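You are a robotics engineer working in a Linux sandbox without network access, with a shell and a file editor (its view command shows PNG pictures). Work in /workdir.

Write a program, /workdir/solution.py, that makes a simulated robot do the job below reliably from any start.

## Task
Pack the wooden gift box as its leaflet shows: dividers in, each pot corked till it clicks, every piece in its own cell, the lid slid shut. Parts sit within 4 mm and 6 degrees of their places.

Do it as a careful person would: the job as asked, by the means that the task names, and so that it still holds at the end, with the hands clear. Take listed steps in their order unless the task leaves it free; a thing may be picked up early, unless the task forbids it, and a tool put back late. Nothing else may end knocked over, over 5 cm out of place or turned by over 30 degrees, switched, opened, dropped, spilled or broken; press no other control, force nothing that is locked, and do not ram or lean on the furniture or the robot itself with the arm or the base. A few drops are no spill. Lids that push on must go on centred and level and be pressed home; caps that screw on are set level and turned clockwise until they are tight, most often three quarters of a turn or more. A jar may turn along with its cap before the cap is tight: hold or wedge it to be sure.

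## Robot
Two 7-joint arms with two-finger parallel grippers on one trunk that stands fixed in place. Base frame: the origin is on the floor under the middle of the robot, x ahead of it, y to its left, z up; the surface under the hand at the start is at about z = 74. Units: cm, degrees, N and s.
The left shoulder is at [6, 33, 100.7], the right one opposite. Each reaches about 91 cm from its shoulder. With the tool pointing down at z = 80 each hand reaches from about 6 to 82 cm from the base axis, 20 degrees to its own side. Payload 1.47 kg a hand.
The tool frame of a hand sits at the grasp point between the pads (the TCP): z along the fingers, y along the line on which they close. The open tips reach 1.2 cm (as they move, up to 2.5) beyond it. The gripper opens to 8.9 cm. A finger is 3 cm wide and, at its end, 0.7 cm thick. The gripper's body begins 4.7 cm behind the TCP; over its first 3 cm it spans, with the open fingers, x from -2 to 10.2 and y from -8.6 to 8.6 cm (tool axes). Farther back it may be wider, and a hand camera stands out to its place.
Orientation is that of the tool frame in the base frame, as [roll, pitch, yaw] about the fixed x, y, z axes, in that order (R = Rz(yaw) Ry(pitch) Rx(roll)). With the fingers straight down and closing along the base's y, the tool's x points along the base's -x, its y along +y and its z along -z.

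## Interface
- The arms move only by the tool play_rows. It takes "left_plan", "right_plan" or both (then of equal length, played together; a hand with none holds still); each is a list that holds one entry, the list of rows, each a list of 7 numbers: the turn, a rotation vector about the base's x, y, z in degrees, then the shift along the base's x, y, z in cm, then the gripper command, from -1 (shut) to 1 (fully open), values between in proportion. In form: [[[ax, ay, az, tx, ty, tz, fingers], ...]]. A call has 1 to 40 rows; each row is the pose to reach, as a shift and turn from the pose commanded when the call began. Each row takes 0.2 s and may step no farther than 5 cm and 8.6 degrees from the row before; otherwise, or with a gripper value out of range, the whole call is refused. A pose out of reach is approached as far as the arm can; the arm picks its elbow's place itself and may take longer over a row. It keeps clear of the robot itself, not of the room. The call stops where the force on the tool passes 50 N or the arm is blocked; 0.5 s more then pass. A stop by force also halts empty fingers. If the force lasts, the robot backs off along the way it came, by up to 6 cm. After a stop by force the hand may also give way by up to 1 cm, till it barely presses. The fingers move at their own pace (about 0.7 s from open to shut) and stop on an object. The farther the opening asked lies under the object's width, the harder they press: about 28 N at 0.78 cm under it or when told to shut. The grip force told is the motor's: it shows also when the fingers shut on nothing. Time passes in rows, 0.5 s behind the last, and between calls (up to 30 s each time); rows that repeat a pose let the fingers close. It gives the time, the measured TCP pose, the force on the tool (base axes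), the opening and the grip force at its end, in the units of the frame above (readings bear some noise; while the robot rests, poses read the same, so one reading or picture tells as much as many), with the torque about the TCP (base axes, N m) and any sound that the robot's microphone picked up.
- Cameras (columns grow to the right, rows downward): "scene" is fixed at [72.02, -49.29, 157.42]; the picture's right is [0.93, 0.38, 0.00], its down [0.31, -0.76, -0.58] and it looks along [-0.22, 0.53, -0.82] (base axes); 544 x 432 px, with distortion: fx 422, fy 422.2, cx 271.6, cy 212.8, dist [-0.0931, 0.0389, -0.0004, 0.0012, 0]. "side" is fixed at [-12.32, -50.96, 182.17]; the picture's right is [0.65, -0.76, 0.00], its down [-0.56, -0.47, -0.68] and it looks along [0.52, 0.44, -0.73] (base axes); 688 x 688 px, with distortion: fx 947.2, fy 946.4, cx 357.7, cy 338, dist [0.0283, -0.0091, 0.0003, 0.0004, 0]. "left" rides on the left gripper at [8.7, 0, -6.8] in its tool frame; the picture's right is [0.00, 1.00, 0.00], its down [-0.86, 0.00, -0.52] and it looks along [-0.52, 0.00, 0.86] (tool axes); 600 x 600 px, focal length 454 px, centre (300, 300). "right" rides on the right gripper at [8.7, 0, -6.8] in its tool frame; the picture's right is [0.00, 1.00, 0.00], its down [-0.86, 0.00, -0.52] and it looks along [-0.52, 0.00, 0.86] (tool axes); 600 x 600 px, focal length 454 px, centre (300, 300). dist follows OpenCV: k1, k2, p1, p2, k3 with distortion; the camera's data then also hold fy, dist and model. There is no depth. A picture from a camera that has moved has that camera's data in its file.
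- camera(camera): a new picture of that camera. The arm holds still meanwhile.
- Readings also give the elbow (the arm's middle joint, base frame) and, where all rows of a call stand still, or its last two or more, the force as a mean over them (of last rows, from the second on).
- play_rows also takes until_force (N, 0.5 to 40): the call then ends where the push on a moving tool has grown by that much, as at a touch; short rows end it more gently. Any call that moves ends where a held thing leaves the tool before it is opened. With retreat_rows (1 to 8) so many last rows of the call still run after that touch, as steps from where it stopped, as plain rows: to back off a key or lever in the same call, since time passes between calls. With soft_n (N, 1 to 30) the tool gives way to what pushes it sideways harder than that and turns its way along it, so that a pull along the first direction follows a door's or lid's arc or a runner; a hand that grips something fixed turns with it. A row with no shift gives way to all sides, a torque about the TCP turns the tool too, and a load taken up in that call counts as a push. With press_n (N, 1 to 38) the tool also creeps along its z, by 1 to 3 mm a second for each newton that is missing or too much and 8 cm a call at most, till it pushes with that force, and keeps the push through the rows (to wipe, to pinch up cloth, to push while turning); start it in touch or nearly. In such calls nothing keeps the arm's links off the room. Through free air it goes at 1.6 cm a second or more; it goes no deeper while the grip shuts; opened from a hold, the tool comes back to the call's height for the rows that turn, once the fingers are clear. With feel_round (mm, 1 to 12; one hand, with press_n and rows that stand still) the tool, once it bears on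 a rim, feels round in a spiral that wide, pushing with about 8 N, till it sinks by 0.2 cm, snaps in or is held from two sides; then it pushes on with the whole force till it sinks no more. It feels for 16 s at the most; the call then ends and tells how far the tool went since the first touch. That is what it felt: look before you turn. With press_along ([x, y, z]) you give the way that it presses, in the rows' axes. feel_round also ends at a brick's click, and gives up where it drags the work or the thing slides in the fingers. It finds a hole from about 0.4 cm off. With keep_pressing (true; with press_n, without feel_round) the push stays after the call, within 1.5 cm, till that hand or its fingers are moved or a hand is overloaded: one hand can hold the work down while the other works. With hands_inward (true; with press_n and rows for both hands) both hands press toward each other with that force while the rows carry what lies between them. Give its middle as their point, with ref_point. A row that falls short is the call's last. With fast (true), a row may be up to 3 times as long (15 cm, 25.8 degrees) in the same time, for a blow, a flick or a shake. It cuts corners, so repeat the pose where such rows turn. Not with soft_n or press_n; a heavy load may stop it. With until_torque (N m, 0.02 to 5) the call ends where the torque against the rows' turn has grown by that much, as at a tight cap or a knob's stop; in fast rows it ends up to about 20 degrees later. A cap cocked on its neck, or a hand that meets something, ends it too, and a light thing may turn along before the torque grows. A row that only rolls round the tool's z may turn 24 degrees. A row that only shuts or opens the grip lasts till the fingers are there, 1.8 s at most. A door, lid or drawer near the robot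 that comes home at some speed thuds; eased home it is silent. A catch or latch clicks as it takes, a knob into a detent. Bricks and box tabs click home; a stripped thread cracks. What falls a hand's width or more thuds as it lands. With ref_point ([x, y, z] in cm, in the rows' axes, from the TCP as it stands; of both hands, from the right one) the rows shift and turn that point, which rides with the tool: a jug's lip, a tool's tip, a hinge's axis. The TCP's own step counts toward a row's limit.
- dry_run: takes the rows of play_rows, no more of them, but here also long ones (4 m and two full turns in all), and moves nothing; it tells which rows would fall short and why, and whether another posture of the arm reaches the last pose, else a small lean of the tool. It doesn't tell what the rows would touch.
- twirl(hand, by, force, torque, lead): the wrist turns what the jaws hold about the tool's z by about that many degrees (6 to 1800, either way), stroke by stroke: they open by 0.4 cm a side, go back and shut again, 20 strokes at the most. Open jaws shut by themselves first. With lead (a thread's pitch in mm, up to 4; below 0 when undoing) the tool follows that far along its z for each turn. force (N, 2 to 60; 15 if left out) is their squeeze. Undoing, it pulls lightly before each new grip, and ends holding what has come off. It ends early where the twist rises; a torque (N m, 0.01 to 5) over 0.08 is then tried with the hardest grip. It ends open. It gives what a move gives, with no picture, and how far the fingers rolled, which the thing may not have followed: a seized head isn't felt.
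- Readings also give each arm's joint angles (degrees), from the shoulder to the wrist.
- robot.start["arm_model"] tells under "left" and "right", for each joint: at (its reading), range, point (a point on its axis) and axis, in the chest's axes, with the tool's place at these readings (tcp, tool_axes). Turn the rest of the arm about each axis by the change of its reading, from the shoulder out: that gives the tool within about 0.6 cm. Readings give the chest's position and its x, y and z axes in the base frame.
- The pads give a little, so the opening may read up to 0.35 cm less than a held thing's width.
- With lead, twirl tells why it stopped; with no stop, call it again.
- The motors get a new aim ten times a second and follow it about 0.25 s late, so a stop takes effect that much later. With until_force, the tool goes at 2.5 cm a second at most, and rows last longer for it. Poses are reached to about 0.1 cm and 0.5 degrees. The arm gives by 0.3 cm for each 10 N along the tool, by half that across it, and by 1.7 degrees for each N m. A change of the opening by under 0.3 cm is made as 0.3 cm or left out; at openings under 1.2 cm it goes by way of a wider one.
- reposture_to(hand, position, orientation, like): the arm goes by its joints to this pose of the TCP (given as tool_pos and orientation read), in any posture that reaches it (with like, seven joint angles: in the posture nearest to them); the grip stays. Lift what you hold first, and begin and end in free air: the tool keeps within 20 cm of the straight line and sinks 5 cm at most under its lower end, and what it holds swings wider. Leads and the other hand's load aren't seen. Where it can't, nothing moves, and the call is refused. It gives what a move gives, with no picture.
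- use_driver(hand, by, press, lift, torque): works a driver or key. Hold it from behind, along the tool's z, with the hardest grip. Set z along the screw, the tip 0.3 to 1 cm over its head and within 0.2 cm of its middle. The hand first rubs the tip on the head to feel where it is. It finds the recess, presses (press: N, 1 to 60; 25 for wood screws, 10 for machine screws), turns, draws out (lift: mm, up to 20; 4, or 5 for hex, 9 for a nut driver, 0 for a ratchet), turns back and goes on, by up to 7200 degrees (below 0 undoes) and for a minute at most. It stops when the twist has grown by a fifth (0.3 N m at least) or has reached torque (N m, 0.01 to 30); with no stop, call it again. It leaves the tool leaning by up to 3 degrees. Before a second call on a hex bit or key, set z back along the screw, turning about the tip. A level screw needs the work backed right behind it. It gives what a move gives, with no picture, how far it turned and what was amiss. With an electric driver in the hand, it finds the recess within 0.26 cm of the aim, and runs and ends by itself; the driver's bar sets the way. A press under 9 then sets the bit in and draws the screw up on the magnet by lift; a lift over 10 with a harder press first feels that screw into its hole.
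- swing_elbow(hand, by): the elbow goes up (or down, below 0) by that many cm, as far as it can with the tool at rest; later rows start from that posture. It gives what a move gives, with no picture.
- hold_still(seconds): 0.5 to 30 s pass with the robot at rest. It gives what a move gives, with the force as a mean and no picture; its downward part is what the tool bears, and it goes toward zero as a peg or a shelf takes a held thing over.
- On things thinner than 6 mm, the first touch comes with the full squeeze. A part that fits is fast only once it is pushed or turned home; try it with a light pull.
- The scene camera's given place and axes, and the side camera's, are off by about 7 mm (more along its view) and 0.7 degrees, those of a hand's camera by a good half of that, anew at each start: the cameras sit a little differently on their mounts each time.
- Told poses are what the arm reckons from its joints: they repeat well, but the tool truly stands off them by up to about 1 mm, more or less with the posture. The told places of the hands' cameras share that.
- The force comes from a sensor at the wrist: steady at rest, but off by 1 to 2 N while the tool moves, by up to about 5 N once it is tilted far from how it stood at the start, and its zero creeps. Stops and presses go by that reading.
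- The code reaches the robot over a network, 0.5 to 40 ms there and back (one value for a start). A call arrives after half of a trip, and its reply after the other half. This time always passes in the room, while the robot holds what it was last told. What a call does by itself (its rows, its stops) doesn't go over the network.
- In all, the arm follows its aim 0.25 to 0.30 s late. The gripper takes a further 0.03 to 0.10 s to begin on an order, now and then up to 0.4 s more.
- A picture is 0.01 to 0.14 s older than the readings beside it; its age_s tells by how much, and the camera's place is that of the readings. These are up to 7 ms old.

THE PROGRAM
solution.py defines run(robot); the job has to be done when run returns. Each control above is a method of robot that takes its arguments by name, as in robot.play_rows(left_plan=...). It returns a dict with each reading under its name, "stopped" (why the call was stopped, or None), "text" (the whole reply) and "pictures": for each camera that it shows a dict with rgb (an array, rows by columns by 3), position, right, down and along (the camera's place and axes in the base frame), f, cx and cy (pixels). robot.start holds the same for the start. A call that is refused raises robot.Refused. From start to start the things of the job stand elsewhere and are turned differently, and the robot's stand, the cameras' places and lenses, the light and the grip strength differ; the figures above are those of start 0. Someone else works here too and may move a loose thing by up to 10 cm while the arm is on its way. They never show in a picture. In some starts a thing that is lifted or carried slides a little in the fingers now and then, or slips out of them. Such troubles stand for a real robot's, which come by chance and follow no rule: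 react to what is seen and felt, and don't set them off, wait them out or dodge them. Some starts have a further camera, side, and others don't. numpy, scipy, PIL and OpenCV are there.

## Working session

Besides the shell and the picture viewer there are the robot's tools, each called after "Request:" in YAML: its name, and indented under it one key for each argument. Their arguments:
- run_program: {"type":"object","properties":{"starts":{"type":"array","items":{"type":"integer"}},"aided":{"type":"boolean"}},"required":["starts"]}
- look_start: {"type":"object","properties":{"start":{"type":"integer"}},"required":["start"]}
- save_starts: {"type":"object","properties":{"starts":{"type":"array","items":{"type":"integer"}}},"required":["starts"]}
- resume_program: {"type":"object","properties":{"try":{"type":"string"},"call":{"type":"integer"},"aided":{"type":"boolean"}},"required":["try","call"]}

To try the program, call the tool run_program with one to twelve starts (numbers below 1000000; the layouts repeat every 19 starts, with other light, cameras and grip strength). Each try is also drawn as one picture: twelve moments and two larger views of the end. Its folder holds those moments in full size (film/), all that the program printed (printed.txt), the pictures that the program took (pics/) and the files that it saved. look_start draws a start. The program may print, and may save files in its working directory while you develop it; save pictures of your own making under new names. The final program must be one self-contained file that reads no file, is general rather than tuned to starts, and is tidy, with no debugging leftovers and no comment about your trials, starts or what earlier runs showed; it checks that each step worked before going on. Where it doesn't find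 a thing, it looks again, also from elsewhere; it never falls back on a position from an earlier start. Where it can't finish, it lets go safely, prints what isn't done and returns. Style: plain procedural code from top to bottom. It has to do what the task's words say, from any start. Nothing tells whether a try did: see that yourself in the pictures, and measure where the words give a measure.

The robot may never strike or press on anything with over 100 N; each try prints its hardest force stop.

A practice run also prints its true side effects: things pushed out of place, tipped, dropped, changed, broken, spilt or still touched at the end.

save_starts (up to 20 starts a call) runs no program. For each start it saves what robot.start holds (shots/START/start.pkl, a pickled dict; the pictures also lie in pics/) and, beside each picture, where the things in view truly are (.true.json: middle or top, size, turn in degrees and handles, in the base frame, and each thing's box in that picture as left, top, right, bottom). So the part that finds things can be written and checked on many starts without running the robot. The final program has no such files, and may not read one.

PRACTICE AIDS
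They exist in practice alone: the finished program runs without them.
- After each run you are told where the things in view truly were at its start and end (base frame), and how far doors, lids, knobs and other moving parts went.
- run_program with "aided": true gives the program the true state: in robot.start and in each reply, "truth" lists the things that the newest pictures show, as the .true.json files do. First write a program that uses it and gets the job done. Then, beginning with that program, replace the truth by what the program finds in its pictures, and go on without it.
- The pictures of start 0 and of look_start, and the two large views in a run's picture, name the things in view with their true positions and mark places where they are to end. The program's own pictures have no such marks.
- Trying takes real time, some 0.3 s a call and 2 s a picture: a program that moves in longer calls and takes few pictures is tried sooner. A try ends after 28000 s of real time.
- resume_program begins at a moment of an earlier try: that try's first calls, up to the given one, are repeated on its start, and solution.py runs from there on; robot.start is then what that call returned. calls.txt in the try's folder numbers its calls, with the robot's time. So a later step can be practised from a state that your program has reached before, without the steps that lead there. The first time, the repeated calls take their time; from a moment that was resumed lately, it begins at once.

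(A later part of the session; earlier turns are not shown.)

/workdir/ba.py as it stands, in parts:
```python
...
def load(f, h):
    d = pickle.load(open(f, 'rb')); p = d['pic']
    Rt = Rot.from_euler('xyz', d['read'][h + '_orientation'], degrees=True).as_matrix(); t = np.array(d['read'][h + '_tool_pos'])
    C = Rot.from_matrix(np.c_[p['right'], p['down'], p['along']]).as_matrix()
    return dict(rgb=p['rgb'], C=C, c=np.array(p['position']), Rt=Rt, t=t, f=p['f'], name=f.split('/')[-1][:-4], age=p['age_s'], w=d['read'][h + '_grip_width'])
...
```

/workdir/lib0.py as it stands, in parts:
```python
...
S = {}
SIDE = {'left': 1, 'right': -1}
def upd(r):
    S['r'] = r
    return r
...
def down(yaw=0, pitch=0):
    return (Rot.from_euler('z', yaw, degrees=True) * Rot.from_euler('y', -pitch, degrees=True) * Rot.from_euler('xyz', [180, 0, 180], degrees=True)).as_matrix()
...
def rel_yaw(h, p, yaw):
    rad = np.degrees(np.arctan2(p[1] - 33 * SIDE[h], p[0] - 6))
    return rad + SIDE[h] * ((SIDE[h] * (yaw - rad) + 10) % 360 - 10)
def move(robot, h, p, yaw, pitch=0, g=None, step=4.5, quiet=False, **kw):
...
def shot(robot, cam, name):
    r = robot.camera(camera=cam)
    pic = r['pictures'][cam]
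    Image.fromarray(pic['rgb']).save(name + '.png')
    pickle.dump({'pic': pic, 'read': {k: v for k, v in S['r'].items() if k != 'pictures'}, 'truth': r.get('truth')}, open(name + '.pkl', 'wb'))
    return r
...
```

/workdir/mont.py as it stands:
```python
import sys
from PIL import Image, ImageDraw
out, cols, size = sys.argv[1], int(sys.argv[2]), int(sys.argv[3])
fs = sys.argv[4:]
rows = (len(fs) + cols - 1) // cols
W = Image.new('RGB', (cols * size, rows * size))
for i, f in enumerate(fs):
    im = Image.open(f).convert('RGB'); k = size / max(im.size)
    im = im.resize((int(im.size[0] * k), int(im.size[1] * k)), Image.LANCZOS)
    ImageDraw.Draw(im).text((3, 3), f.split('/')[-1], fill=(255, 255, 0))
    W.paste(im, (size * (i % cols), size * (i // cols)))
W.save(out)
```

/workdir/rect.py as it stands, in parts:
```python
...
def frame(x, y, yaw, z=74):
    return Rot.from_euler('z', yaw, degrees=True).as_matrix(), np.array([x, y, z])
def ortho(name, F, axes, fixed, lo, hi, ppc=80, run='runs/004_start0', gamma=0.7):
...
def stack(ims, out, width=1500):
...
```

View /workdir/tmp/a.png

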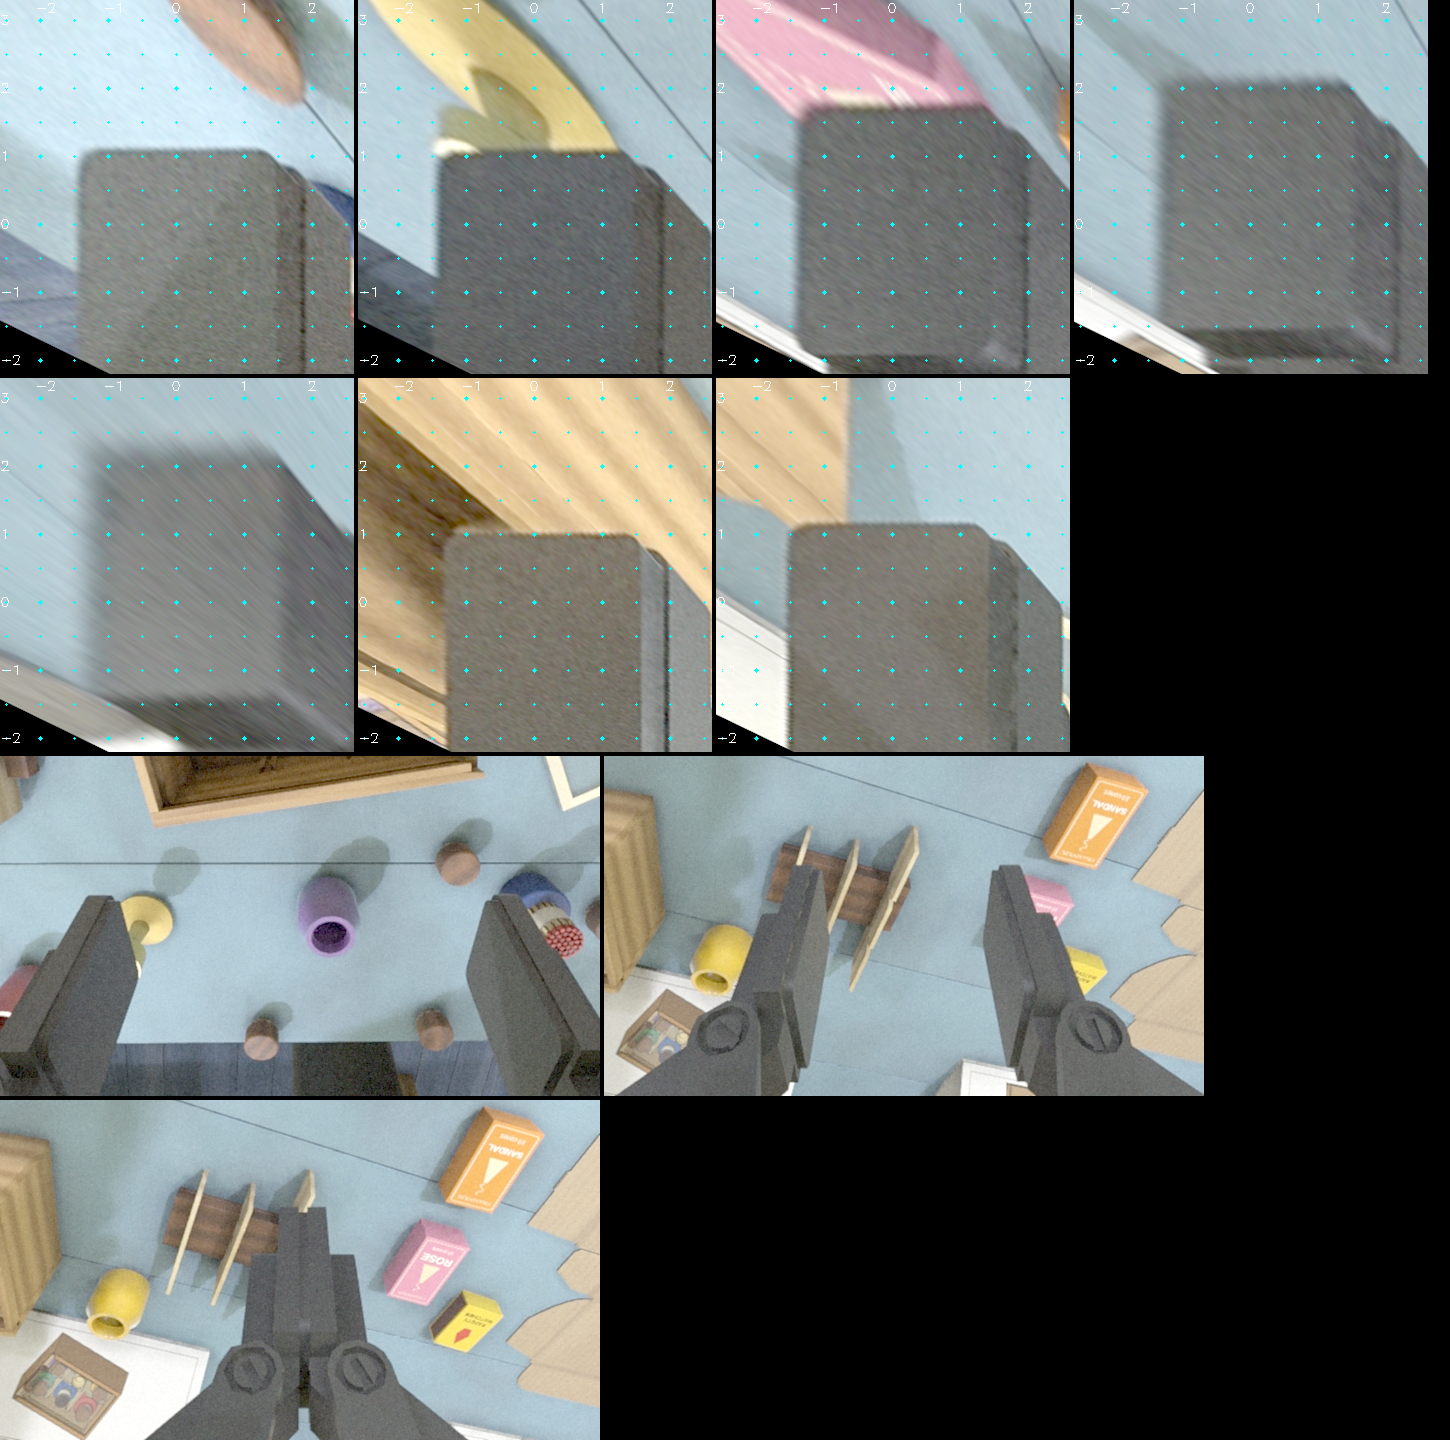

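```bash
cd /workdir
cat > t1.py <<'EOF'
from fit0 import *
ims = []
for n, P in [('R09', (47.7, -15.2)), ('R10', (49.2, -9.2)), ('R11', (48.8, 5.8)), ('R13', (47.3, 19.6))]:
    v = load(f'runs/004_start0/{n}.pkl', 'right')
    yaw = np.degrees(np.arctan2(P[1] - v['c'][1], P[0] - v['c'][0]))
    im = ortho(n, frame(*P, yaw), (1, 2), 0, (-2.6, -1), (2.6, 6.2), 70); ims.append(im)
    print(n, v['c'], np.hypot(*(v['c'][:2] - P)))
ims.append(ortho('L13', frame(61.5, 34.1, 0), (0, 2), .15, (-8.3, -.3), (8.3, 4.3), 88))
ims.append(ortho('R12', frame(48.8, 5.8, 0), (0, 1), 4.4, (-2.6, -2.6), (2.6, 2.6), 70))
ims.append(ortho('L14', frame(61.5, 30.5, 0), (0, 1), 1.5, (-4, -6), (4, 6), 32))
ims.append(ortho('L15', frame(61.5, 26.9, 0), (0, 2), -.15, (-5.5, -.3), (5.5, 4.3), 70))
stack(ims, 'tmp/a.png', 1480)
EOF
python3 t1.py
```

```text
R09 [ 32.18 -15.29  78.96] 15.520260951414448
R10 [32.8  -9.24 81.35] 16.400048780415265
R11 [33.35  5.8  79.96] 15.449999999999996
R13 [31.87 13.93 81.16] 16.43878949314699
```

View /workdir/tmp/a.png

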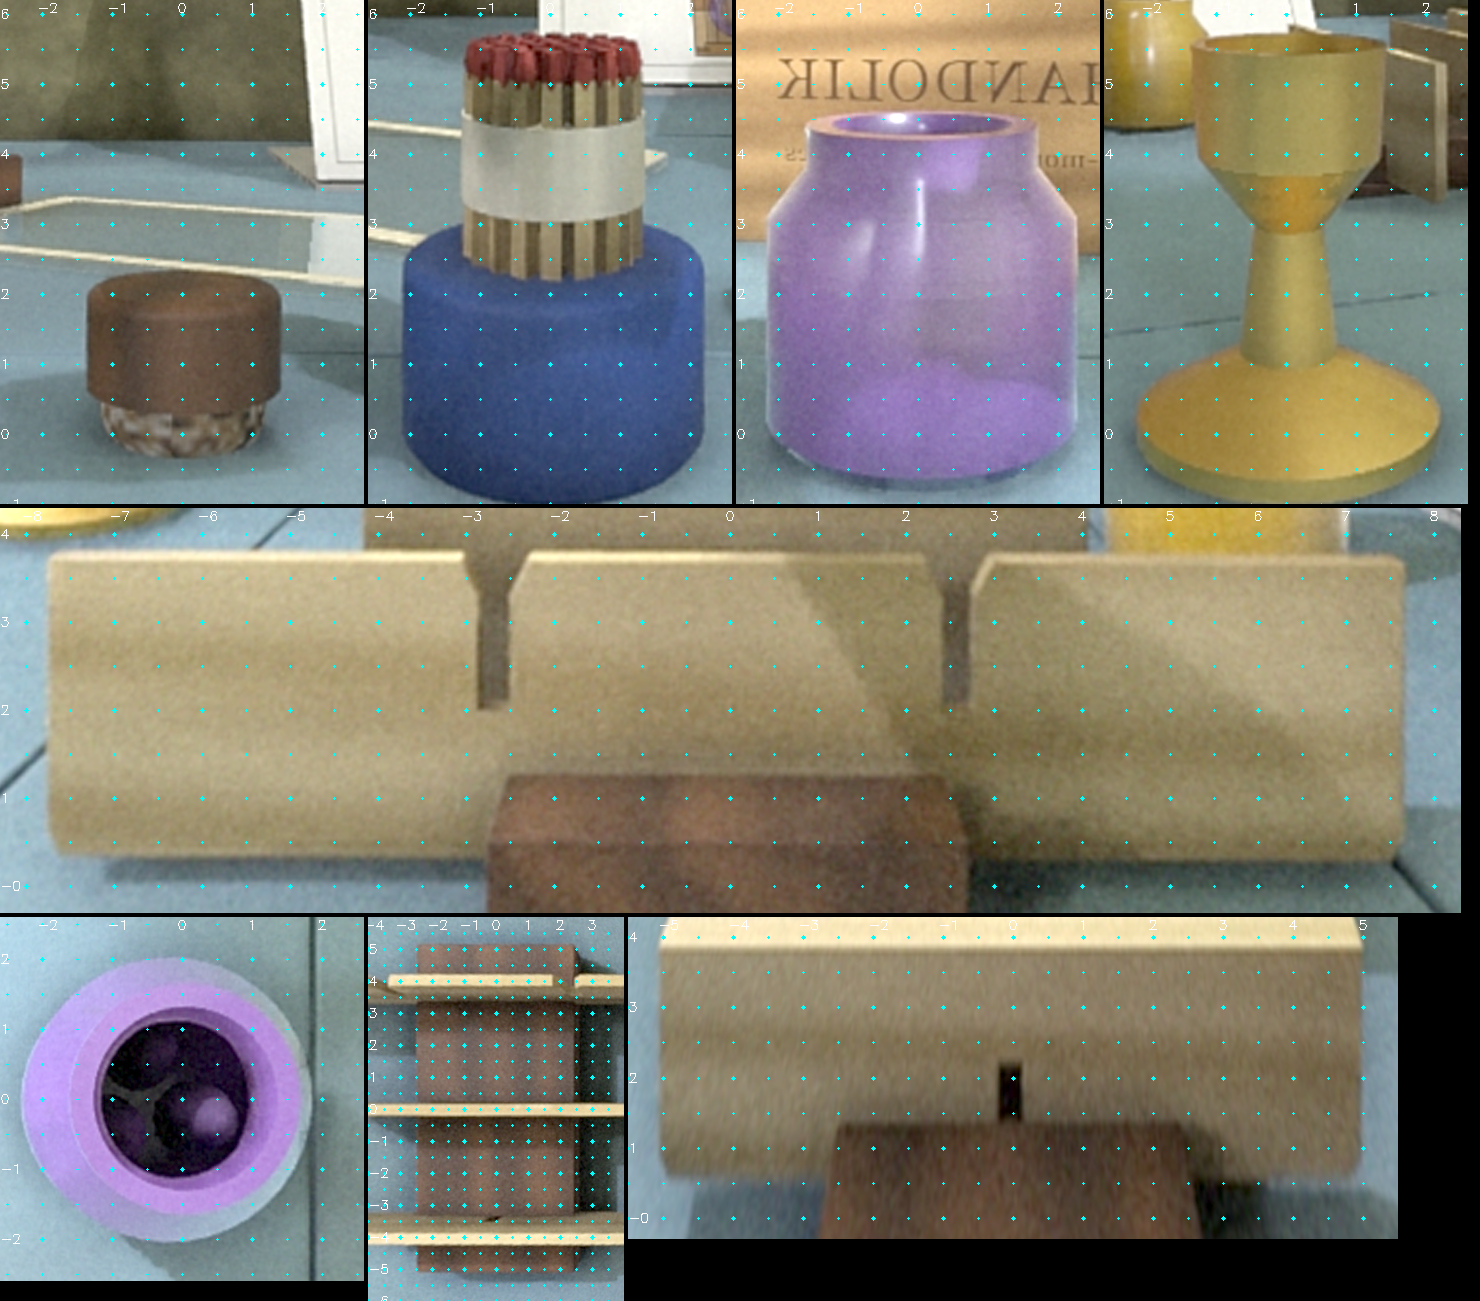

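```bash
cd /workdir
cat >> lib0.py <<'EOF'
def tip(w): return 1.15 + np.sqrt(5.5 ** 2 - (w / 2 - .9) ** 2) - 4.204
def G(w): return w / 4.45 - 1
def info(r, h, tag=''):
    print(tag, 't', r['time'], r[h + '_tool_pos'], r[h + '_orientation'], 'F', r[h + '_wrist_force'], 'M', r[h + '_moment'], 'w', r[h + '_grip_width'], r[h + '_gripper_force'], r['stopped'], {k: v for k, v in r.items() if not k.startswith(('left_', 'right_', 'chest', 'left joints', 'right joints')) and k not in ('text', 'time', 'stopped', 'truth', 'pictures')})
def grip(robot, h, w):
    S[h + 'g'] = G(w)
    r = upd(robot.play_rows(**{h + '_plan': [[[0, 0, 0, 0, 0, 0, G(w)]]]})); info(r, h, 'grip'); return r
def planar(h, p, yaw):
    d = np.array(p[:2]) - [6, 33 * SIDE[h]]; az = np.degrees(np.arctan2(d[1], d[0]))
    rho = np.hypot(*d) - 7.6; a = p[2] + 24.7 - 100.7; D = np.hypot(rho, a)
    l1, l2 = 29.77, 35.12
    up = np.degrees(np.arctan2(rho, a) - np.arccos((l1 * l1 + D * D - l2 * l2) / (2 * l1 * D)))
    bend = 180 - np.degrees(np.arccos((l1 * l1 + l2 * l2 - D * D) / (2 * l1 * l2)))
    j2 = up - 10.16; j4 = bend + 10.16 + 12.75
    return [float(x) for x in (-az * SIDE[h], j2, 0, j4, 0, 180 - j2 - j4, (SIDE[h] * (yaw - az)) % 360 - 180)]
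def jump(robot, h, p, yaw):
    like = planar(h, p, yaw)
    t = S['r']['time']
    r = upd(robot.reposture_to(hand=h, position=[float(x) for x in p], orientation=Rot.from_matrix(down(yaw)).as_euler('xyz', degrees=True).tolist(), like=like))
    S[h + 'yaw'] = rel_yaw(h, p, yaw); S[h + 'pitch'] = 0
    print('jump', np.round(like, 1), r[h + '_joint angles'], np.round(np.array(r[h + '_tool_pos']) - p, 2), r['time'] - t)
EOF
cat lib0.py > solution.py; cat >> solution.py <<'EOF'
def run(robot):
    upd(robot.start)
    h = 'left'; th = -80.6; B = np.array([65.52, 8.08]); u = np.array([np.cos(np.radians(th)), np.sin(np.radians(th))]); v = np.array([-u[1], u[0]])
    jump(robot, 'right', [35, -40, 100], -60)
    for k, (src, dst, yaw) in enumerate([((61.42, 34.15), B, th + 180), ((61.42 + 2.4, 30.55), B + 2.65 * u - 2.4 * v, th + 270), ((61.42 + 2.4, 26.95), B - 2.65 * u - 2.4 * v, th + 270)]):
        jump(robot, h, [*src, 90], 180)
        move(robot, h, [*src, 83], 180, g=G(2.2)); shot(robot, h, f'L{k}a')
        info(move(robot, h, [*src, 78.7], 180, until_force=6), h)
        grip(robot, h, 0); shot(robot, h, f'L{k}b')
        info(move(robot, h, [*src, 80], 180, step=.3), h, 'pull')
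        info(move(robot, h, [*src, 88], 180), h, 'up'); shot(robot, h, f'L{k}c')
        if k: dst = dst + 4.8 * v
        move(robot, h, [*dst, 88], yaw); shot(robot, h, f'L{k}d')
        info(move(robot, h, [*dst, 82.5], yaw, step=.5, until_force=5), h, 'in1')
        info(move(robot, h, [*dst, 78.2], yaw, step=.5, until_force=8), h, 'in2'); shot(robot, h, f'L{k}e')
        grip(robot, h, 1.5)
        move(robot, h, [*dst, 90], yaw); print(shot(robot, h, f'L{k}f')['truth'][:4])
    C = [36.3, 10.9]; P = [41.0, 29.0]
    jump(robot, h, [*C, 90], 10)
    move(robot, h, [*C, 81], 10, g=G(5)); shot(robot, h, 'L3a')
    info(move(robot, h, [*C, 74.95 + tip(2.7)], 10, until_force=6), h)
    grip(robot, h, 0); shot(robot, h, 'L3b')
    info(move(robot, h, [*C, 83], 10), h)
    move(robot, h, [*P, 83], 10); shot(robot, h, 'L3c')
    info(move(robot, h, [*P, 80], 10, step=.3, until_force=4), h, 'touch')
    for i in range(4):
        r = upd(robot.play_rows(left_plan=[[[0, 0, 0, 0, 0, 0, -1]] * 5], press_n=[10, 20, 30, 38][i])); info(r, h, 'press'); print(r['text'][-300:] if i == 3 else '')
    shot(robot, h, 'L3d')
    info(move(robot, h, [*P, 90], 10), h); print(shot(robot, h, 'L3e')['truth'])
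    dst = B - 5.1 * u + 2.65 * v
    move(robot, h, [*dst, 90], th + 90); shot(robot, h, 'L3f')
    info(move(robot, h, [*dst, 80.8], th + 90, step=.5, until_force=5), h, 'cell'); shot(robot, h, 'L3g')
    grip(robot, h, 3.3)
    info(move(robot, h, [*dst, 90], th + 90), h); shot(robot, h, 'L3h')
    jump(robot, h, [35, 40, 100], 60)
    h = 'right'; a = np.radians(-63); H = np.array([64.7, -15.7]) + 7.6 * np.array([np.cos(a), np.sin(a)])
    jump(robot, h, [*H, 90], 27 - 180)
    move(robot, h, [*H, 81], 27 - 180, g=G(4)); shot(robot, h, 'R4a')
    info(move(robot, h, [*H, 74.7 + tip(1.6)], 27 - 180, until_force=6), h)
    grip(robot, h, 0); shot(robot, h, 'R4b')
    info(move(robot, h, [*H, 84.5], 27 - 180), h); shot(robot, h, 'R4c')
    yaw = th - 90; z = 74.7 + tip(1.6) + 6.5 + .2
    move(robot, h, [*(B + u * 25.5), z], yaw); shot(robot, h, 'R4d')
    for d in [23, 20, 15, 11, 9, 8.3, 7.8, 7.3]:
        info(move(robot, h, [*(B + u * d), z - .15], yaw, step=.5, until_force=6, quiet=True), h, f'slide {d}')
        if d in (20, 9): shot(robot, h, f'R4e{d}')
    grip(robot, h, 3)
    move(robot, h, [*(B + u * 7), 92], yaw); shot(robot, h, 'R4f')
EOF
```

```text
(no output)
```

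Request:
run_program:
  starts: [0]
  aided: true

```text
start 0: the program ran to its end; ended at 123 s after 100 calls; force stops 0; side effects: none; picture: runs/005_start0/film.png
truly, at the start (base frame, cm): gift box middle [65.6, 8.0, 77.7], turned -81.0 degrees; long divider middle [61.5, 34.1, 76.1], turned 0.0 degrees; short divider middle [61.5, 30.5, 76.1], turned 0.0 degrees; short divider middle [61.5, 26.9, 76.1], turned 0.0 degrees; red pot middle [41.0, 29.0, 76.2], turned -111.0 degrees; green pot middle [40.1, 39.1, 76.2], turned 76.0 degrees; purple pot middle [48.8, 5.8, 76.2], turned -20.0 degrees; yellow pot middle [71.2, 23.2, 76.2], turned -39.0 degrees; brass burner middle [47.3, 19.6, 76.8], turned 104.0 degrees; match holder middle [49.2, -9.2, 76.8], turned -80.0 degrees; sliding lid middle [64.7, -15.7, 75.0], turned -63.0 degrees; cork middle [36.3, 10.9, 75.0], turned 9.0 degrees; cork middle [52.6, -3.3, 75.0], turned -170.0 degrees; cork middle [47.7, -15.2, 75.0], turned 53.0 degrees; cork middle [37.2, -3.3, 75.0], turned 59.0 degrees; mould half middle [42.3, -35.0, 76.3], turned -90.0 degrees
truly, at the end (base frame, cm): gift box middle [65.4, 8.4, 77.7], turned -80.0 degrees; long divider middle [65.5, 8.4, 76.3], turned -80.0 degrees; short divider middle [65.9, 5.8, 76.3], turned 10.0 degrees; short divider middle [65.0, 11.0, 76.3], turned 10.0 degrees; red pot middle [67.2, 13.8, 76.8], turned -112.0 degrees; green pot middle [40.1, 39.1, 76.2], turned 76.0 degrees; purple pot middle [48.8, 5.8, 76.2], turned -20.0 degrees; yellow pot middle [71.2, 23.2, 76.2], turned -39.0 degrees; brass burner middle [47.3, 19.6, 76.8], turned 104.0 degrees; match holder middle [49.2, -9.2, 76.8], turned -80.0 degrees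; sliding lid middle [65.5, 8.1, 81.6], turned -80.0 degrees; cork middle [67.2, 13.8, 79.4], turned 7.0 degrees; cork middle [52.6, -3.3, 75.0], turned -170.0 degrees; cork middle [47.7, -15.2, 75.0], turned 53.0 degrees; cork middle [37.2, -3.3, 75.0], turned 59.0 degrees; gift box leaflet middle [86.5, 11.2, 87.3], turned -91.0 degrees
ump [  9.6  34.8   0.   79.6   0.   65.6 -17.4] [10.4, 34.8, -1.1, 79.6, 0.9, 65.4, -17.9] [ 0.06  0.01 -0.02] 3.1000000000000085
right to [ 68.2 -22.5  81. ] -153 0 err [-0.08 -0.01  0.  ] 0.2 None [10.3, 40.8, -0.9, 85.0, 0.7, 54.3, -17.7] [28.8, -28.9, 119.47]
right to [ 68.2 -22.5  77.1] -153 0 err [ 0.04  0.04 -0.02] 0.1 None [10.2, 44.6, -0.8, 85.4, 0.7, 50.1, -17.7] [29.9, -28.78, 117.9]
 t 103.1 [68.19, -22.43, 77.13] [-180.0, 0.1, 27.0] F [0.4, 0.0, 0.5] M [0.0, 0.06, 0.0] w 4.04 0.0 None {}
grip t 104.2 [68.19, -22.43, 77.14] [-180.0, 0.1, 27.0] F [0.1, -0.1, 0.5] M [-0.03, 0.0, 0.0] w 1.6 27.6 None {}
right to [ 68.2 -22.5  84.5] -153 0 err [-0.09 -0.06 -0.13] 0.2 None [10.2, 38.0, -0.7, 83.8, 0.3, 58.3, -17.6] [27.8, -29.11, 120.51]
 t 105.4 [68.06, -22.53, 84.37] [179.9, 0.2, 27.0] F [0.2, -0.2, -1.1] M [-0.01, 0.01, 0.01] w 1.6 28.3 None {}
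right to [ 69.7 -17.1  83.8] -171 0 err [0.09 0.04 0.22] 0.5 None [16.4, 44.1, -3.3, 74.1, 2.2, 61.5, 3.6] [29.31, -26.51, 118.09]
slide 23 t 108.8 [69.27, -14.62, 83.65] [-179.7, 0.1, 9.4] F [1.6, -0.1, 0.8] M [0.18, 0.08, -0.22] w 1.6 28.4 None {}
slide 20 t 110.7 [68.8, -11.61, 83.65] [-179.8, 0.2, 9.8] F [0.3, -0.1, 0.4] M [0.1, -0.04, -0.03] w 1.6 27.8 None {}
slide 15 t 113.5 [67.93, -6.73, 83.76] [179.8, -0.2, 9.3] F [-0.6, -0.6, 1.0] M [0.03, 0.13, 0.09] w 1.6 27.5 None {}
slide 11 t 116.0 [67.29, -2.84, 83.75] [179.8, 0.0, 9.2] F [0.5, -0.1, 0.7] M [0.01, 0.08, 0.0] w 1.6 27.9 None {}
slide 9 t 117.6 [67.04, -0.77, 83.74] [179.8, 0.0, 9.3] F [0.6, -0.4, 2.8] M [-0.07, 0.15, 0.02] w 1.6 27.9 None {}
slide 8.3 t 118.8 [66.88, -0.15, 83.73] [-179.9, 0.0, 9.2] F [0.0, -0.9, 2.9] M [-0.12, -0.2, -0.02] w 1.6 27.7 None {}
slide 7.8 t 119.7 [66.78, 0.4, 83.73] [-180.0, 0.0, 9.6] F [1.4, -0.5, 1.9] M [-0.03, -0.13, -0.2] w 1.6 28.3 None {}
slide 7.3 t 120.8 [66.8, 0.65, 83.72] [-179.9, -0.1, 9.8] F [-1.0, 0.2, 6.5] M [-0.14, 0.23, 0.0] w 1.6 28.1 stopped in row 1 (right hand): the force on the tool changed by as much as was asked; the commanded pose now lies on the row's line, as far along as the tool got {'stopped in row 1 (right hand)': "the force on the tool changed by as much as was asked; the commanded pose now lies on the row's line, as far along as the tool got"}
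grip t 121.8 [66.75, 0.49, 83.52] [-179.9, -0.1, 9.8] F [0.5, 0.0, 0.2] M [0.0, 0.07, 0.0] w 3.0 0.0 None {}
right to [66.7  1.2 92. ] -171 0 err [-0.02  0.01  0.12] 0.1 None [29.8, 55.2, -1.0, 41.5, 0.9, 83.2, 19.8] [29.5, -19.6, 113.09]
```

```bash
cd /workdir/runs/005_start0; grep -v "^left to\|^right to" printed.txt | head -52 | sed 's/the force on the tool changed by.*//' | cut -c1-210; python3 ../../mont.py ../../tmp/a.png 4 400 L0a.png L0c.png L0d.png L1d.png L2f.png L3a.png L3c.png L3d.png L3g.png R4a.png R4c.png R4f.png
```

```text
jump [ -13.6  -35.6    0.   143.     0.    72.5 -133.6] [-13.5, -35.7, 0.0, 143.2, 0.0, 72.3, -133.8] [-0.01  0.03 -0.01] 2.7
jump [ -1.2  19.6   0.  102.9   0.   57.5  -1.2] [-0.7, 19.6, -0.6, 102.8, 0.2, 57.6, -1.1] [0.01 0.08 0.01] 3.7
 t 10.3 [61.4, 34.15, 78.73] [179.6, 0.0, -0.1] F [0.2, 0.2, 0.0] M [-0.05, 0.03, 0.01] w 2.16 0.1 None {}
grip t 11.5 [61.4, 34.13, 78.71] [179.8, -0.5, -0.1] F [-0.2, -0.3, -0.1] M [-0.01, -0.01, 0.01] w 0.28 25.0 None {}
pull t 13.3 [61.43, 34.16, 80.02] [-179.9, 0.2, -0.1] F [0.3, -0.3, 0.0] M [0.05, 0.05, 0.0] w 0.28 25.4 None {}
up t 14.4 [61.42, 34.16, 88.02] [179.9, 0.1, -0.1] F [0.0, -0.3, -0.2] M [0.04, -0.01, 0.0] w 0.28 25.4 None {}
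in1 t 20.5 [65.47, 7.99, 82.43] [179.9, -0.3, -80.5] F [-0.1, 0.2, -0.6] M [-0.04, -0.01, 0.01] w 0.28 25.2 None {}
in2 t 23.0 [65.55, 8.07, 78.9] [-179.7, 0.0, -80.5] F [-0.3, -0.1, 0.5] M [0.02, -0.03, 0.0] w 0.28 25.2 stopped in row 9 (left hand): 
grip t 24.6 [65.55, 8.07, 78.9] [-179.7, 0.0, -80.5] F [0.0, 0.2, 0.0] M [-0.03, 0.0, 0.01] w 1.48 0.1 None {}
[{'name': 'gift box', 'centre': [65.6, 8.0, 77.7], 'size': [17.4, 12.1, 7.5], 'yaw': -81.0, 'tilt': 0, 'foot_top_z': [74.0, 81.5]}, {'name': 'long divider', 'centre': [65.6, 8.0, 76.3], 'size': [15.5, 0.3, 3.4]
jump [ 2.4 24.2  0.  96.1  0.  59.7  2.4] [2.3, 24.4, 0.2, 95.9, -0.2, 59.9, 2.6] [ 0.01  0.01 -0.03] 2.0
 t 31.2 [63.83, 30.44, 78.67] [-179.7, 0.2, 0.1] F [0.1, -0.1, -0.1] M [0.01, 0.03, 0.01] w 2.2 0.0 None {}
grip t 32.4 [63.8, 30.48, 78.68] [-179.7, 0.2, 0.1] F [0.2, -0.4, -0.4] M [0.06, 0.03, 0.01] w 0.28 25.3 None {}
pull t 34.2 [63.82, 30.53, 80.01] [179.8, -0.1, 0.0] F [0.2, 0.0, 0.0] M [0.0, 0.02, 0.0] w 0.28 24.3 None {}
up t 35.3 [63.81, 30.6, 88.0] [179.8, 0.0, 0.0] F [0.1, 0.0, 0.2] M [-0.01, 0.02, 0.0] w 0.28 25.0 None {}
in1 t 40.4 [68.26, 5.77, 82.37] [179.8, 0.2, 9.1] F [-0.1, 0.1, 0.1] M [-0.01, -0.02, 0.0] w 0.28 24.5 None {}
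in2 t 43.0 [68.37, 5.79, 78.81] [179.8, 0.2, 9.6] F [-0.1, -0.2, 0.4] M [0.04, 0.01, 0.0] w 0.28 24.0 stopped in row 9 (left hand): 
grip t 44.2 [68.34, 5.91, 78.85] [179.8, 0.2, 9.6] F [0.0, -0.1, -0.2] M [0.01, 0.0, 0.01] w 1.48 0.1 None {}
[{'name': 'gift box', 'centre': [65.6, 8.0, 77.7], 'size': [17.4, 12.1, 7.5], 'yaw': -80.0, 'tilt': 0, 'foot_top_z': [74.0, 81.5]}, {'name': 'long divider', 'centre': [65.7, 8.0, 76.3], 'size': [15.5, 0.3, 3.4]
jump [ 6.  24.7  0.  95.4  0.  60.   6. ] [4.9, 24.6, 1.2, 95.5, -0.5, 59.8, 6.4] [-0.03  0.04  0.  ] 1.7000000000000028
 t 50.7 [63.81, 26.97, 78.6] [180.0, 0.1, -0.3] F [0.1, 0.0, 0.2] M [-0.01, 0.02, 0.0] w 2.2 0.0 None {}
grip t 51.6 [63.81, 26.93, 78.6] [179.9, 0.1, -0.3] F [0.4, -0.8, 0.3] M [-0.05, 0.03, 0.04] w 0.28 24.4 None {}
pull t 53.4 [63.81, 26.95, 80.03] [-179.6, 0.2, 0.2] F [0.2, 0.1, -0.5] M [-0.02, 0.02, -0.01] w 0.28 25.0 None {}
up t 54.5 [63.81, 26.96, 88.0] [179.8, 0.0, -0.2] F [0.1, 0.1, 0.2] M [-0.01, 0.0, 0.0] w 0.28 24.9 None {}
in1 t 59.1 [67.46, 11.03, 82.49] [-179.9, -0.1, 9.7] F [0.0, 0.1, 0.3] M [-0.01, 0.0, 0.01] w 0.28 25.1 None {}
in2 t 61.8 [67.44, 11.03, 78.8] [-179.9, 0.0, 9.7] F [-0.2, 0.0, 0.8] M [0.01, -0.02, 0.0] w 0.28 24.8 stopped in row 9 (left hand): 
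grip t 63.0 [67.38, 11.13, 78.78] [-179.9, 0.0, 9.2] F [0.2, -0.1, 0.0] M [0.02, 0.02, 0.0] w 1.48 0.1 None {}
[{'name': 'gift box', 'centre': [65.6, 8.0, 77.7], 'size': [17.4, 12.1, 7.5], 'yaw': -80.0, 'tilt': 0, 'foot_top_z': [74.0, 81.5]}, {'name': 'long divider', 'centre': [65.7, 8.0, 76.3], 'size': [15.5, 0.3, 3.4]
jump [  36.1  -13.     0.   142.4    0.    50.6 -133.9] [32.8, -13.2, 3.2, 142.7, 0.9, 50.3, -134.6] [ 0.    0.04 -0.01] 4.200000000000003
 t 71.5 [36.27, 10.92, 77.4] [179.9, -0.3, -170.0] F [0.2, -0.1, 0.1] M [0.01, 0.02, 0.01] w 5.0 0.0 None {}
grip t 72.7 [36.2, 10.95, 77.39] [-180.0, 0.3, -170.0] F [-0.2, -0.1, 0.1] M [0.0, -0.01, 0.01] w 2.72 28.0 None {}
 t 73.8 [36.29, 10.9, 82.98] [-179.7, 0.0, -169.9] F [0.2, 0.0, -0.1] M [0.0, 0.04, 0.0] w 2.72 27.6 None {}
touch t 77.9 [41.01, 28.93, 81.21] [179.8, -0.1, -170.0] F [0.1, -0.1, 1.0] M [0.03, 0.03, 0.0] w 2.72 27.6 stopped in row 9 (left hand): 
press t 79.4 [41.06, 28.93, 81.19] [179.9, -0.1, -170.1] F [-3.7, -1.1, 9.4] M [0.01, 0.09, -0.01] w 2.72 27.6 None {}

press t 81.0 [41.1, 28.92, 81.17] [179.9, 0.0, -170.0] F [-6.4, 0.4, 18.5] M [0.04, 0.17, 0.0] w 2.72 27.4 None {}

press t 82.5 [41.19, 28.95, 80.83] [179.9, 0.0, -170.0] F [-11.9, 1.6, 30.7] M [0.02, 0.33, 0.0] w 2.76 27.8 None {'heard': 'snap'}

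press t 84.1 [41.23, 28.95, 80.82] [179.9, 0.1, -170.0] F [-13.0, 2.6, 36.9] M [0.07, 0.38, 0.01] w 2.76 27.9 None {}
ipper_force: 0.1
right_joint angles: [-13.3, -35.8, -0.2, 143.3, -0.1, 72.3, -133.7]
right_elbow: [-6.5, -30.11, 127.51]
left joints allow a turn about the tool's z of: [10.0, -330.0]
chest position: [-0.08, -0.02, 100.68]
chest axes: [[1.0, 0.0, 0.0008], [0.0, 1.0, 0.0003], [-0.0008, -0.0003, 1.0]]
 t 85.5 [40.77, 29.01, 88.4] [180.0, -0.1, -170.1] F [0.2, 0.3, -0.3] M [-0.03, 0.02, 0.0] w 2.76 27.5 None {}
[{'name': 'gift box', 'centre': [65.6, 8.0, 77.7], 'size': [17.4, 12.1, 7.5], 'yaw': -80.0, 'tilt': 0, 'foot_top_z': [74.0, 81.5]}, {'name': 'long divider', 'centre': [65.7, 8.0, 76.3], 'size': [15.5, 0.3, 3.4]
cell t 92.0 [67.34, 13.5, 82.22] [-179.9, -0.1, -170.6] F [0.2, -0.2, 0.5] M [0.05, 0.04, 0.0] w 2.76 28.2 stopped in row 18 (left hand): 
grip t 93.2 [67.32, 13.59, 82.25] [-179.9, 0.0, -170.6] F [0.4, -0.2, 0.1] M [0.03, 0.07, 0.0] w 3.32 0.2 None {}
 t 94.2 [67.26, 13.5, 90.03] [179.8, 0.0, -170.6] F [0.4, -0.6, 0.0] M [0.12, 0.05, 0.0] w 3.32 0.1 None {}
jump [ -13.6  -35.6    0.   143.     0.    72.5 -133.6] [-13.2, -35.6, -0.3, 143.1, -0.2, 72.5, -133.3] [-0.04  0.01  0.01] 2.3999999999999915
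```

View /workdir/tmp/a.png

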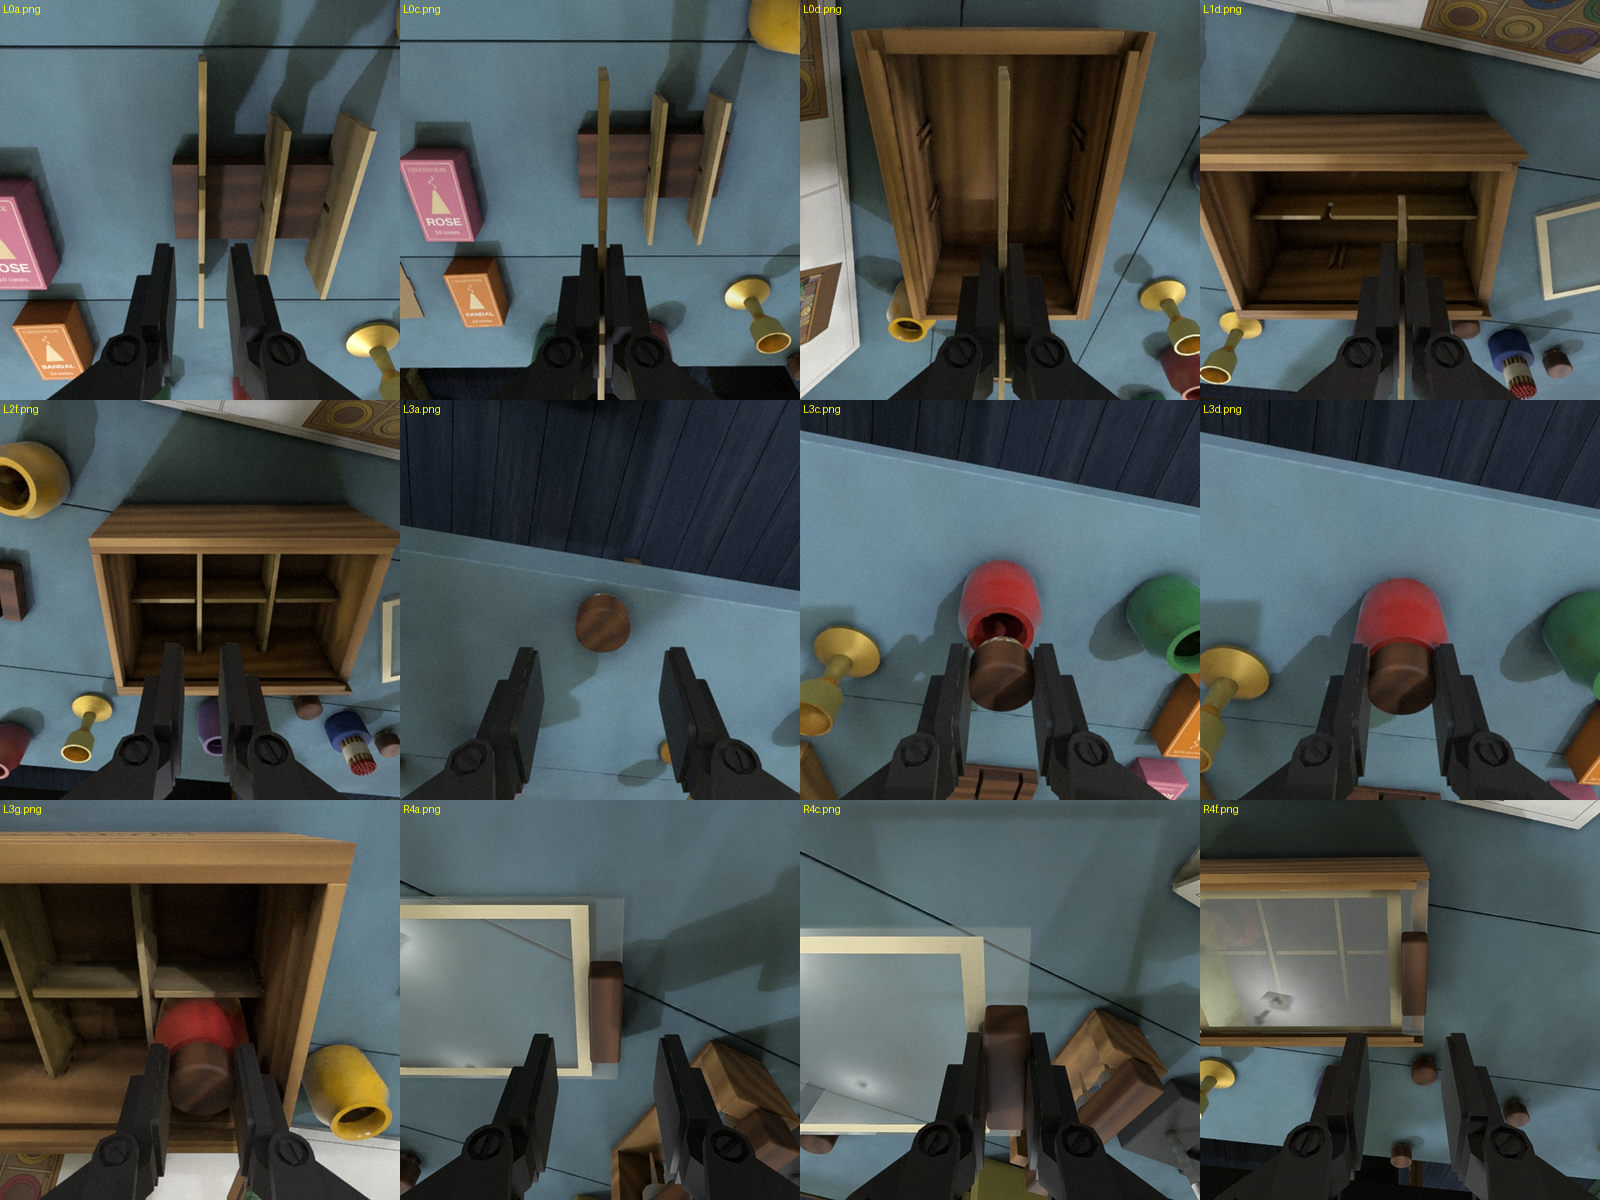

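```bash
cd /workdir
sed -n 68,76p runs/005_start0/calls.txt;  sed -n 96,100p runs/005_start0/calls.txt
cat lib0.py > solution.py; cat >> solution.py <<'EOF'
def run(robot):
    upd(robot.start)
    h = 'left'; th = -80.4; B = np.array([65.55, 8.08]); u = np.array([np.cos(np.radians(th)), np.sin(np.radians(th))]); v = np.array([-u[1], u[0]])
    S['leftg'] = -1; S['leftyaw'] = 9
    for a, b in [(0, 2.65), (-5.0, 2.65), (-5.15, 2.65), (-5.3, 2.65), (-5.3, -2.65), (5.0, 2.65), (5.3, 2.65)]:
        dst = B + a * u + b * v
        move(robot, h, [*dst, 89.5], th + 90, quiet=True)
        info(move(robot, h, [*dst, 80.8], th + 90, step=.5, until_force=5, quiet=True), h, f'cell {a} {b}'); r = shot(robot, h, f'L{a}{b}')
        print([(t['name'], t['centre'], t['tilt']) for t in r['truth'] if t['name'] in ('gift box', 'red pot')])
        move(robot, h, [*dst, 89.5], th + 90, quiet=True)
EOF
```

```text
68 85.5 s play_rows
69 85.5 s camera
70 87.6 s play_rows
71 87.7 s camera
72 92.0 s play_rows
73 92.0 s camera
74 93.2 s play_rows
75 94.2 s play_rows
76 94.3 s camera
96 119.7 s play_rows
97 120.8 s play_rows
98 121.8 s play_rows
99 122.8 s play_rows
100 122.9 s camera
```

Request:
resume_program:
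  try: "005_start0"
  call: 70
  aided: true

```text
start 0: the program ran to its end; ended at 131 s after 28 calls; force stops 0; side effects: gift pot red is still touched; gift cork0 is still touched; picture: runs/006_start0/film.png
truly, at the start (base frame, cm): gift box middle [65.6, 8.0, 77.7], turned -81.0 degrees; long divider middle [61.5, 34.1, 76.1], turned 0.0 degrees; short divider middle [61.5, 30.5, 76.1], turned 0.0 degrees; short divider middle [61.5, 26.9, 76.1], turned 0.0 degrees; red pot middle [41.0, 29.0, 76.2], turned -111.0 degrees; green pot middle [40.1, 39.1, 76.2], turned 76.0 degrees; purple pot middle [48.8, 5.8, 76.2], turned -20.0 degrees; yellow pot middle [71.2, 23.2, 76.2], turned -39.0 degrees; brass burner middle [47.3, 19.6, 76.8], turned 104.0 degrees; match holder middle [49.2, -9.2, 76.8], turned -80.0 degrees; sliding lid middle [64.7, -15.7, 75.0], turned -63.0 degrees; cork middle [36.3, 10.9, 75.0], turned 9.0 degrees; cork middle [52.6, -3.3, 75.0], turned -170.0 degrees; cork middle [47.7, -15.2, 75.0], turned 53.0 degrees; cork middle [37.2, -3.3, 75.0], turned 59.0 degrees; mould half middle [42.3, -35.0, 76.3], turned -90.0 degrees
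truly, at the end (base frame, cm): gift box middle [65.7, 8.1, 77.7], turned -81.0 degrees; long divider middle [65.7, 8.1, 76.3], turned -80.0 degrees; short divider middle [66.1, 5.5, 76.3], turned 9.0 degrees; short divider middle [65.2, 10.7, 76.3], turned 10.0 degrees; red pot middle [69.0, 3.4, 84.8], turned -112.0 degrees; green pot middle [40.1, 39.1, 76.2], turned 76.0 degrees; purple pot middle [48.8, 5.8, 76.2], turned -20.0 degrees; yellow pot middle [71.2, 23.2, 76.2], turned -39.0 degrees; brass burner middle [47.3, 19.6, 76.8], turned 104.0 degrees; match holder middle [49.2, -9.2, 76.8], turned -80.0 degrees; sliding lid middle [64.7, -15.7, 75.0], turned -63.0 degrees; cork middle [68.9, 3.4, 87.4], turned 8.0 degrees; cork middle [52.6, -3.3, 75.0], turned -170.0 degrees; cork middle [47.7, -15.2, 75.0], turned 53.0 degrees; cork middle [37.2, -3.3, 75.0], turned 59.0 degrees; gift box leaflet middle [86.5, 11.2, 87.3], turned -91.0 degrees
, 0.01] w 2.76 28.4 stopped in row 17 (left hand): the force on the tool changed by as much as was asked; the commanded pose now lies on the row's line, as far along as the tool got {'stopped in row 17 (left hand)': "the force on the tool changed by as much as was asked; the commanded pose now lies on the row's line, as far along as the tool got"}
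[('gift box', [65.7, 8.0, 77.7], 0), ('red pot', [67.3, 13.5, 77.6], 0)]
cell -5.3 2.65 t 111.2 [67.36, 13.75, 82.25] [179.9, 0.1, -170.2] F [0.4, -0.2, 0.2] M [0.04, 0.04, -0.01] w 2.76 28.2 stopped in row 18 (left hand): the force on the tool changed by as much as was asked; the commanded pose now lies on the row's line, as far along as the tool got {'stopped in row 18 (left hand)': "the force on the tool changed by as much as was asked; the commanded pose now lies on the row's line, as far along as the tool got"}
[('gift box', [65.7, 8.0, 77.7], 0), ('red pot', [67.3, 13.7, 77.6], 0)]
cell -5.3 -2.65 t 117.3 [62.16, 12.85, 82.25] [179.9, 0.0, -170.7] F [0.0, -0.2, 0.1] M [0.05, 0.06, 0.01] w 2.76 27.8 stopped in row 17 (left hand): the force on the tool changed by as much as was asked; the commanded pose now lies on the row's line, as far along as the tool got {'stopped in row 17 (left hand)': "the force on the tool changed by as much as was asked; the commanded pose now lies on the row's line, as far along as the tool got"}
[('gift box', [65.7, 8.0, 77.7], 0), ('red pot', [62.1, 12.8, 77.6], 0)]
cell 5.0 2.65 t 124.4 [69.1, 3.56, 81.42] [180.0, 0.1, -170.5] F [0.6, 0.1, 0.7] M [-0.01, 0.08, 0.0] w 2.76 27.7 stopped in row 18 (left hand): the force on the tool changed by as much as was asked; the commanded pose now lies on the row's line, as far along as the tool got {'stopped in row 18 (left hand)': "the force on the tool changed by as much as was asked; the commanded pose now lies on the row's line, as far along as the tool got"}
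[('gift box', [65.7, 8.0, 77.7], 0), ('red pot', [69.1, 3.6, 76.8], 0)]
cell 5.3 2.65 t 130.3 [69.05, 3.3, 82.22] [180.0, 0.1, -170.4] F [0.5, 0.4, 0.5] M [-0.03, 0.05, 0.01] w 2.76 27.9 stopped in row 17 (left hand): the force on the tool changed by as much as was asked; the commanded pose now lies on the row's line, as far along as the tool got {'stopped in row 17 (left hand)': "the force on the tool changed by as much as was asked; the commanded pose now lies on the row's line, as far along as the tool got"}
[('gift box', [65.7, 8.1, 77.7], 0), ('red pot', [69.0, 3.3, 77.6], 0)]
```

```bash
cd /workdir; sed 's/the force on the tool changed by.*//' runs/006_start0/printed.txt | cut -c1-75
```

```text
cell 0 2.65 t 93.0 [68.2, 8.47, 81.4] [-179.8, 0.0, -170.6] F [0.2, -0.2, 0
[('gift box', [65.6, 8.0, 77.7], 0), ('red pot', [68.2, 8.4, 76.8], 0)]
cell -5.0 2.65 t 99.1 [67.41, 13.49, 82.24] [179.8, 0.1, -170.7] F [0.5, -0
[('gift box', [65.7, 8.0, 77.7], 0), ('red pot', [67.4, 13.5, 77.6], 0)]
cell -5.15 2.65 t 105.2 [67.4, 13.57, 82.24] [-179.9, -0.2, -170.2] F [-0.1
[('gift box', [65.7, 8.0, 77.7], 0), ('red pot', [67.3, 13.5, 77.6], 0)]
cell -5.3 2.65 t 111.2 [67.36, 13.75, 82.25] [179.9, 0.1, -170.2] F [0.4, -
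[('gift box', [65.7, 8.0, 77.7], 0), ('red pot', [67.3, 13.7, 77.6], 0)]
cell -5.3 -2.65 t 117.3 [62.16, 12.85, 82.25] [179.9, 0.0, -170.7] F [0.0, 
[('gift box', [65.7, 8.0, 77.7], 0), ('red pot', [62.1, 12.8, 77.6], 0)]
cell 5.0 2.65 t 124.4 [69.1, 3.56, 81.42] [180.0, 0.1, -170.5] F [0.6, 0.1,
[('gift box', [65.7, 8.0, 77.7], 0), ('red pot', [69.1, 3.6, 76.8], 0)]
cell 5.3 2.65 t 130.3 [69.05, 3.3, 82.22] [180.0, 0.1, -170.4] F [0.5, 0.4,
[('gift box', [65.7, 8.1, 77.7], 0), ('red pot', [69.0, 3.3, 77.6], 0)]
```

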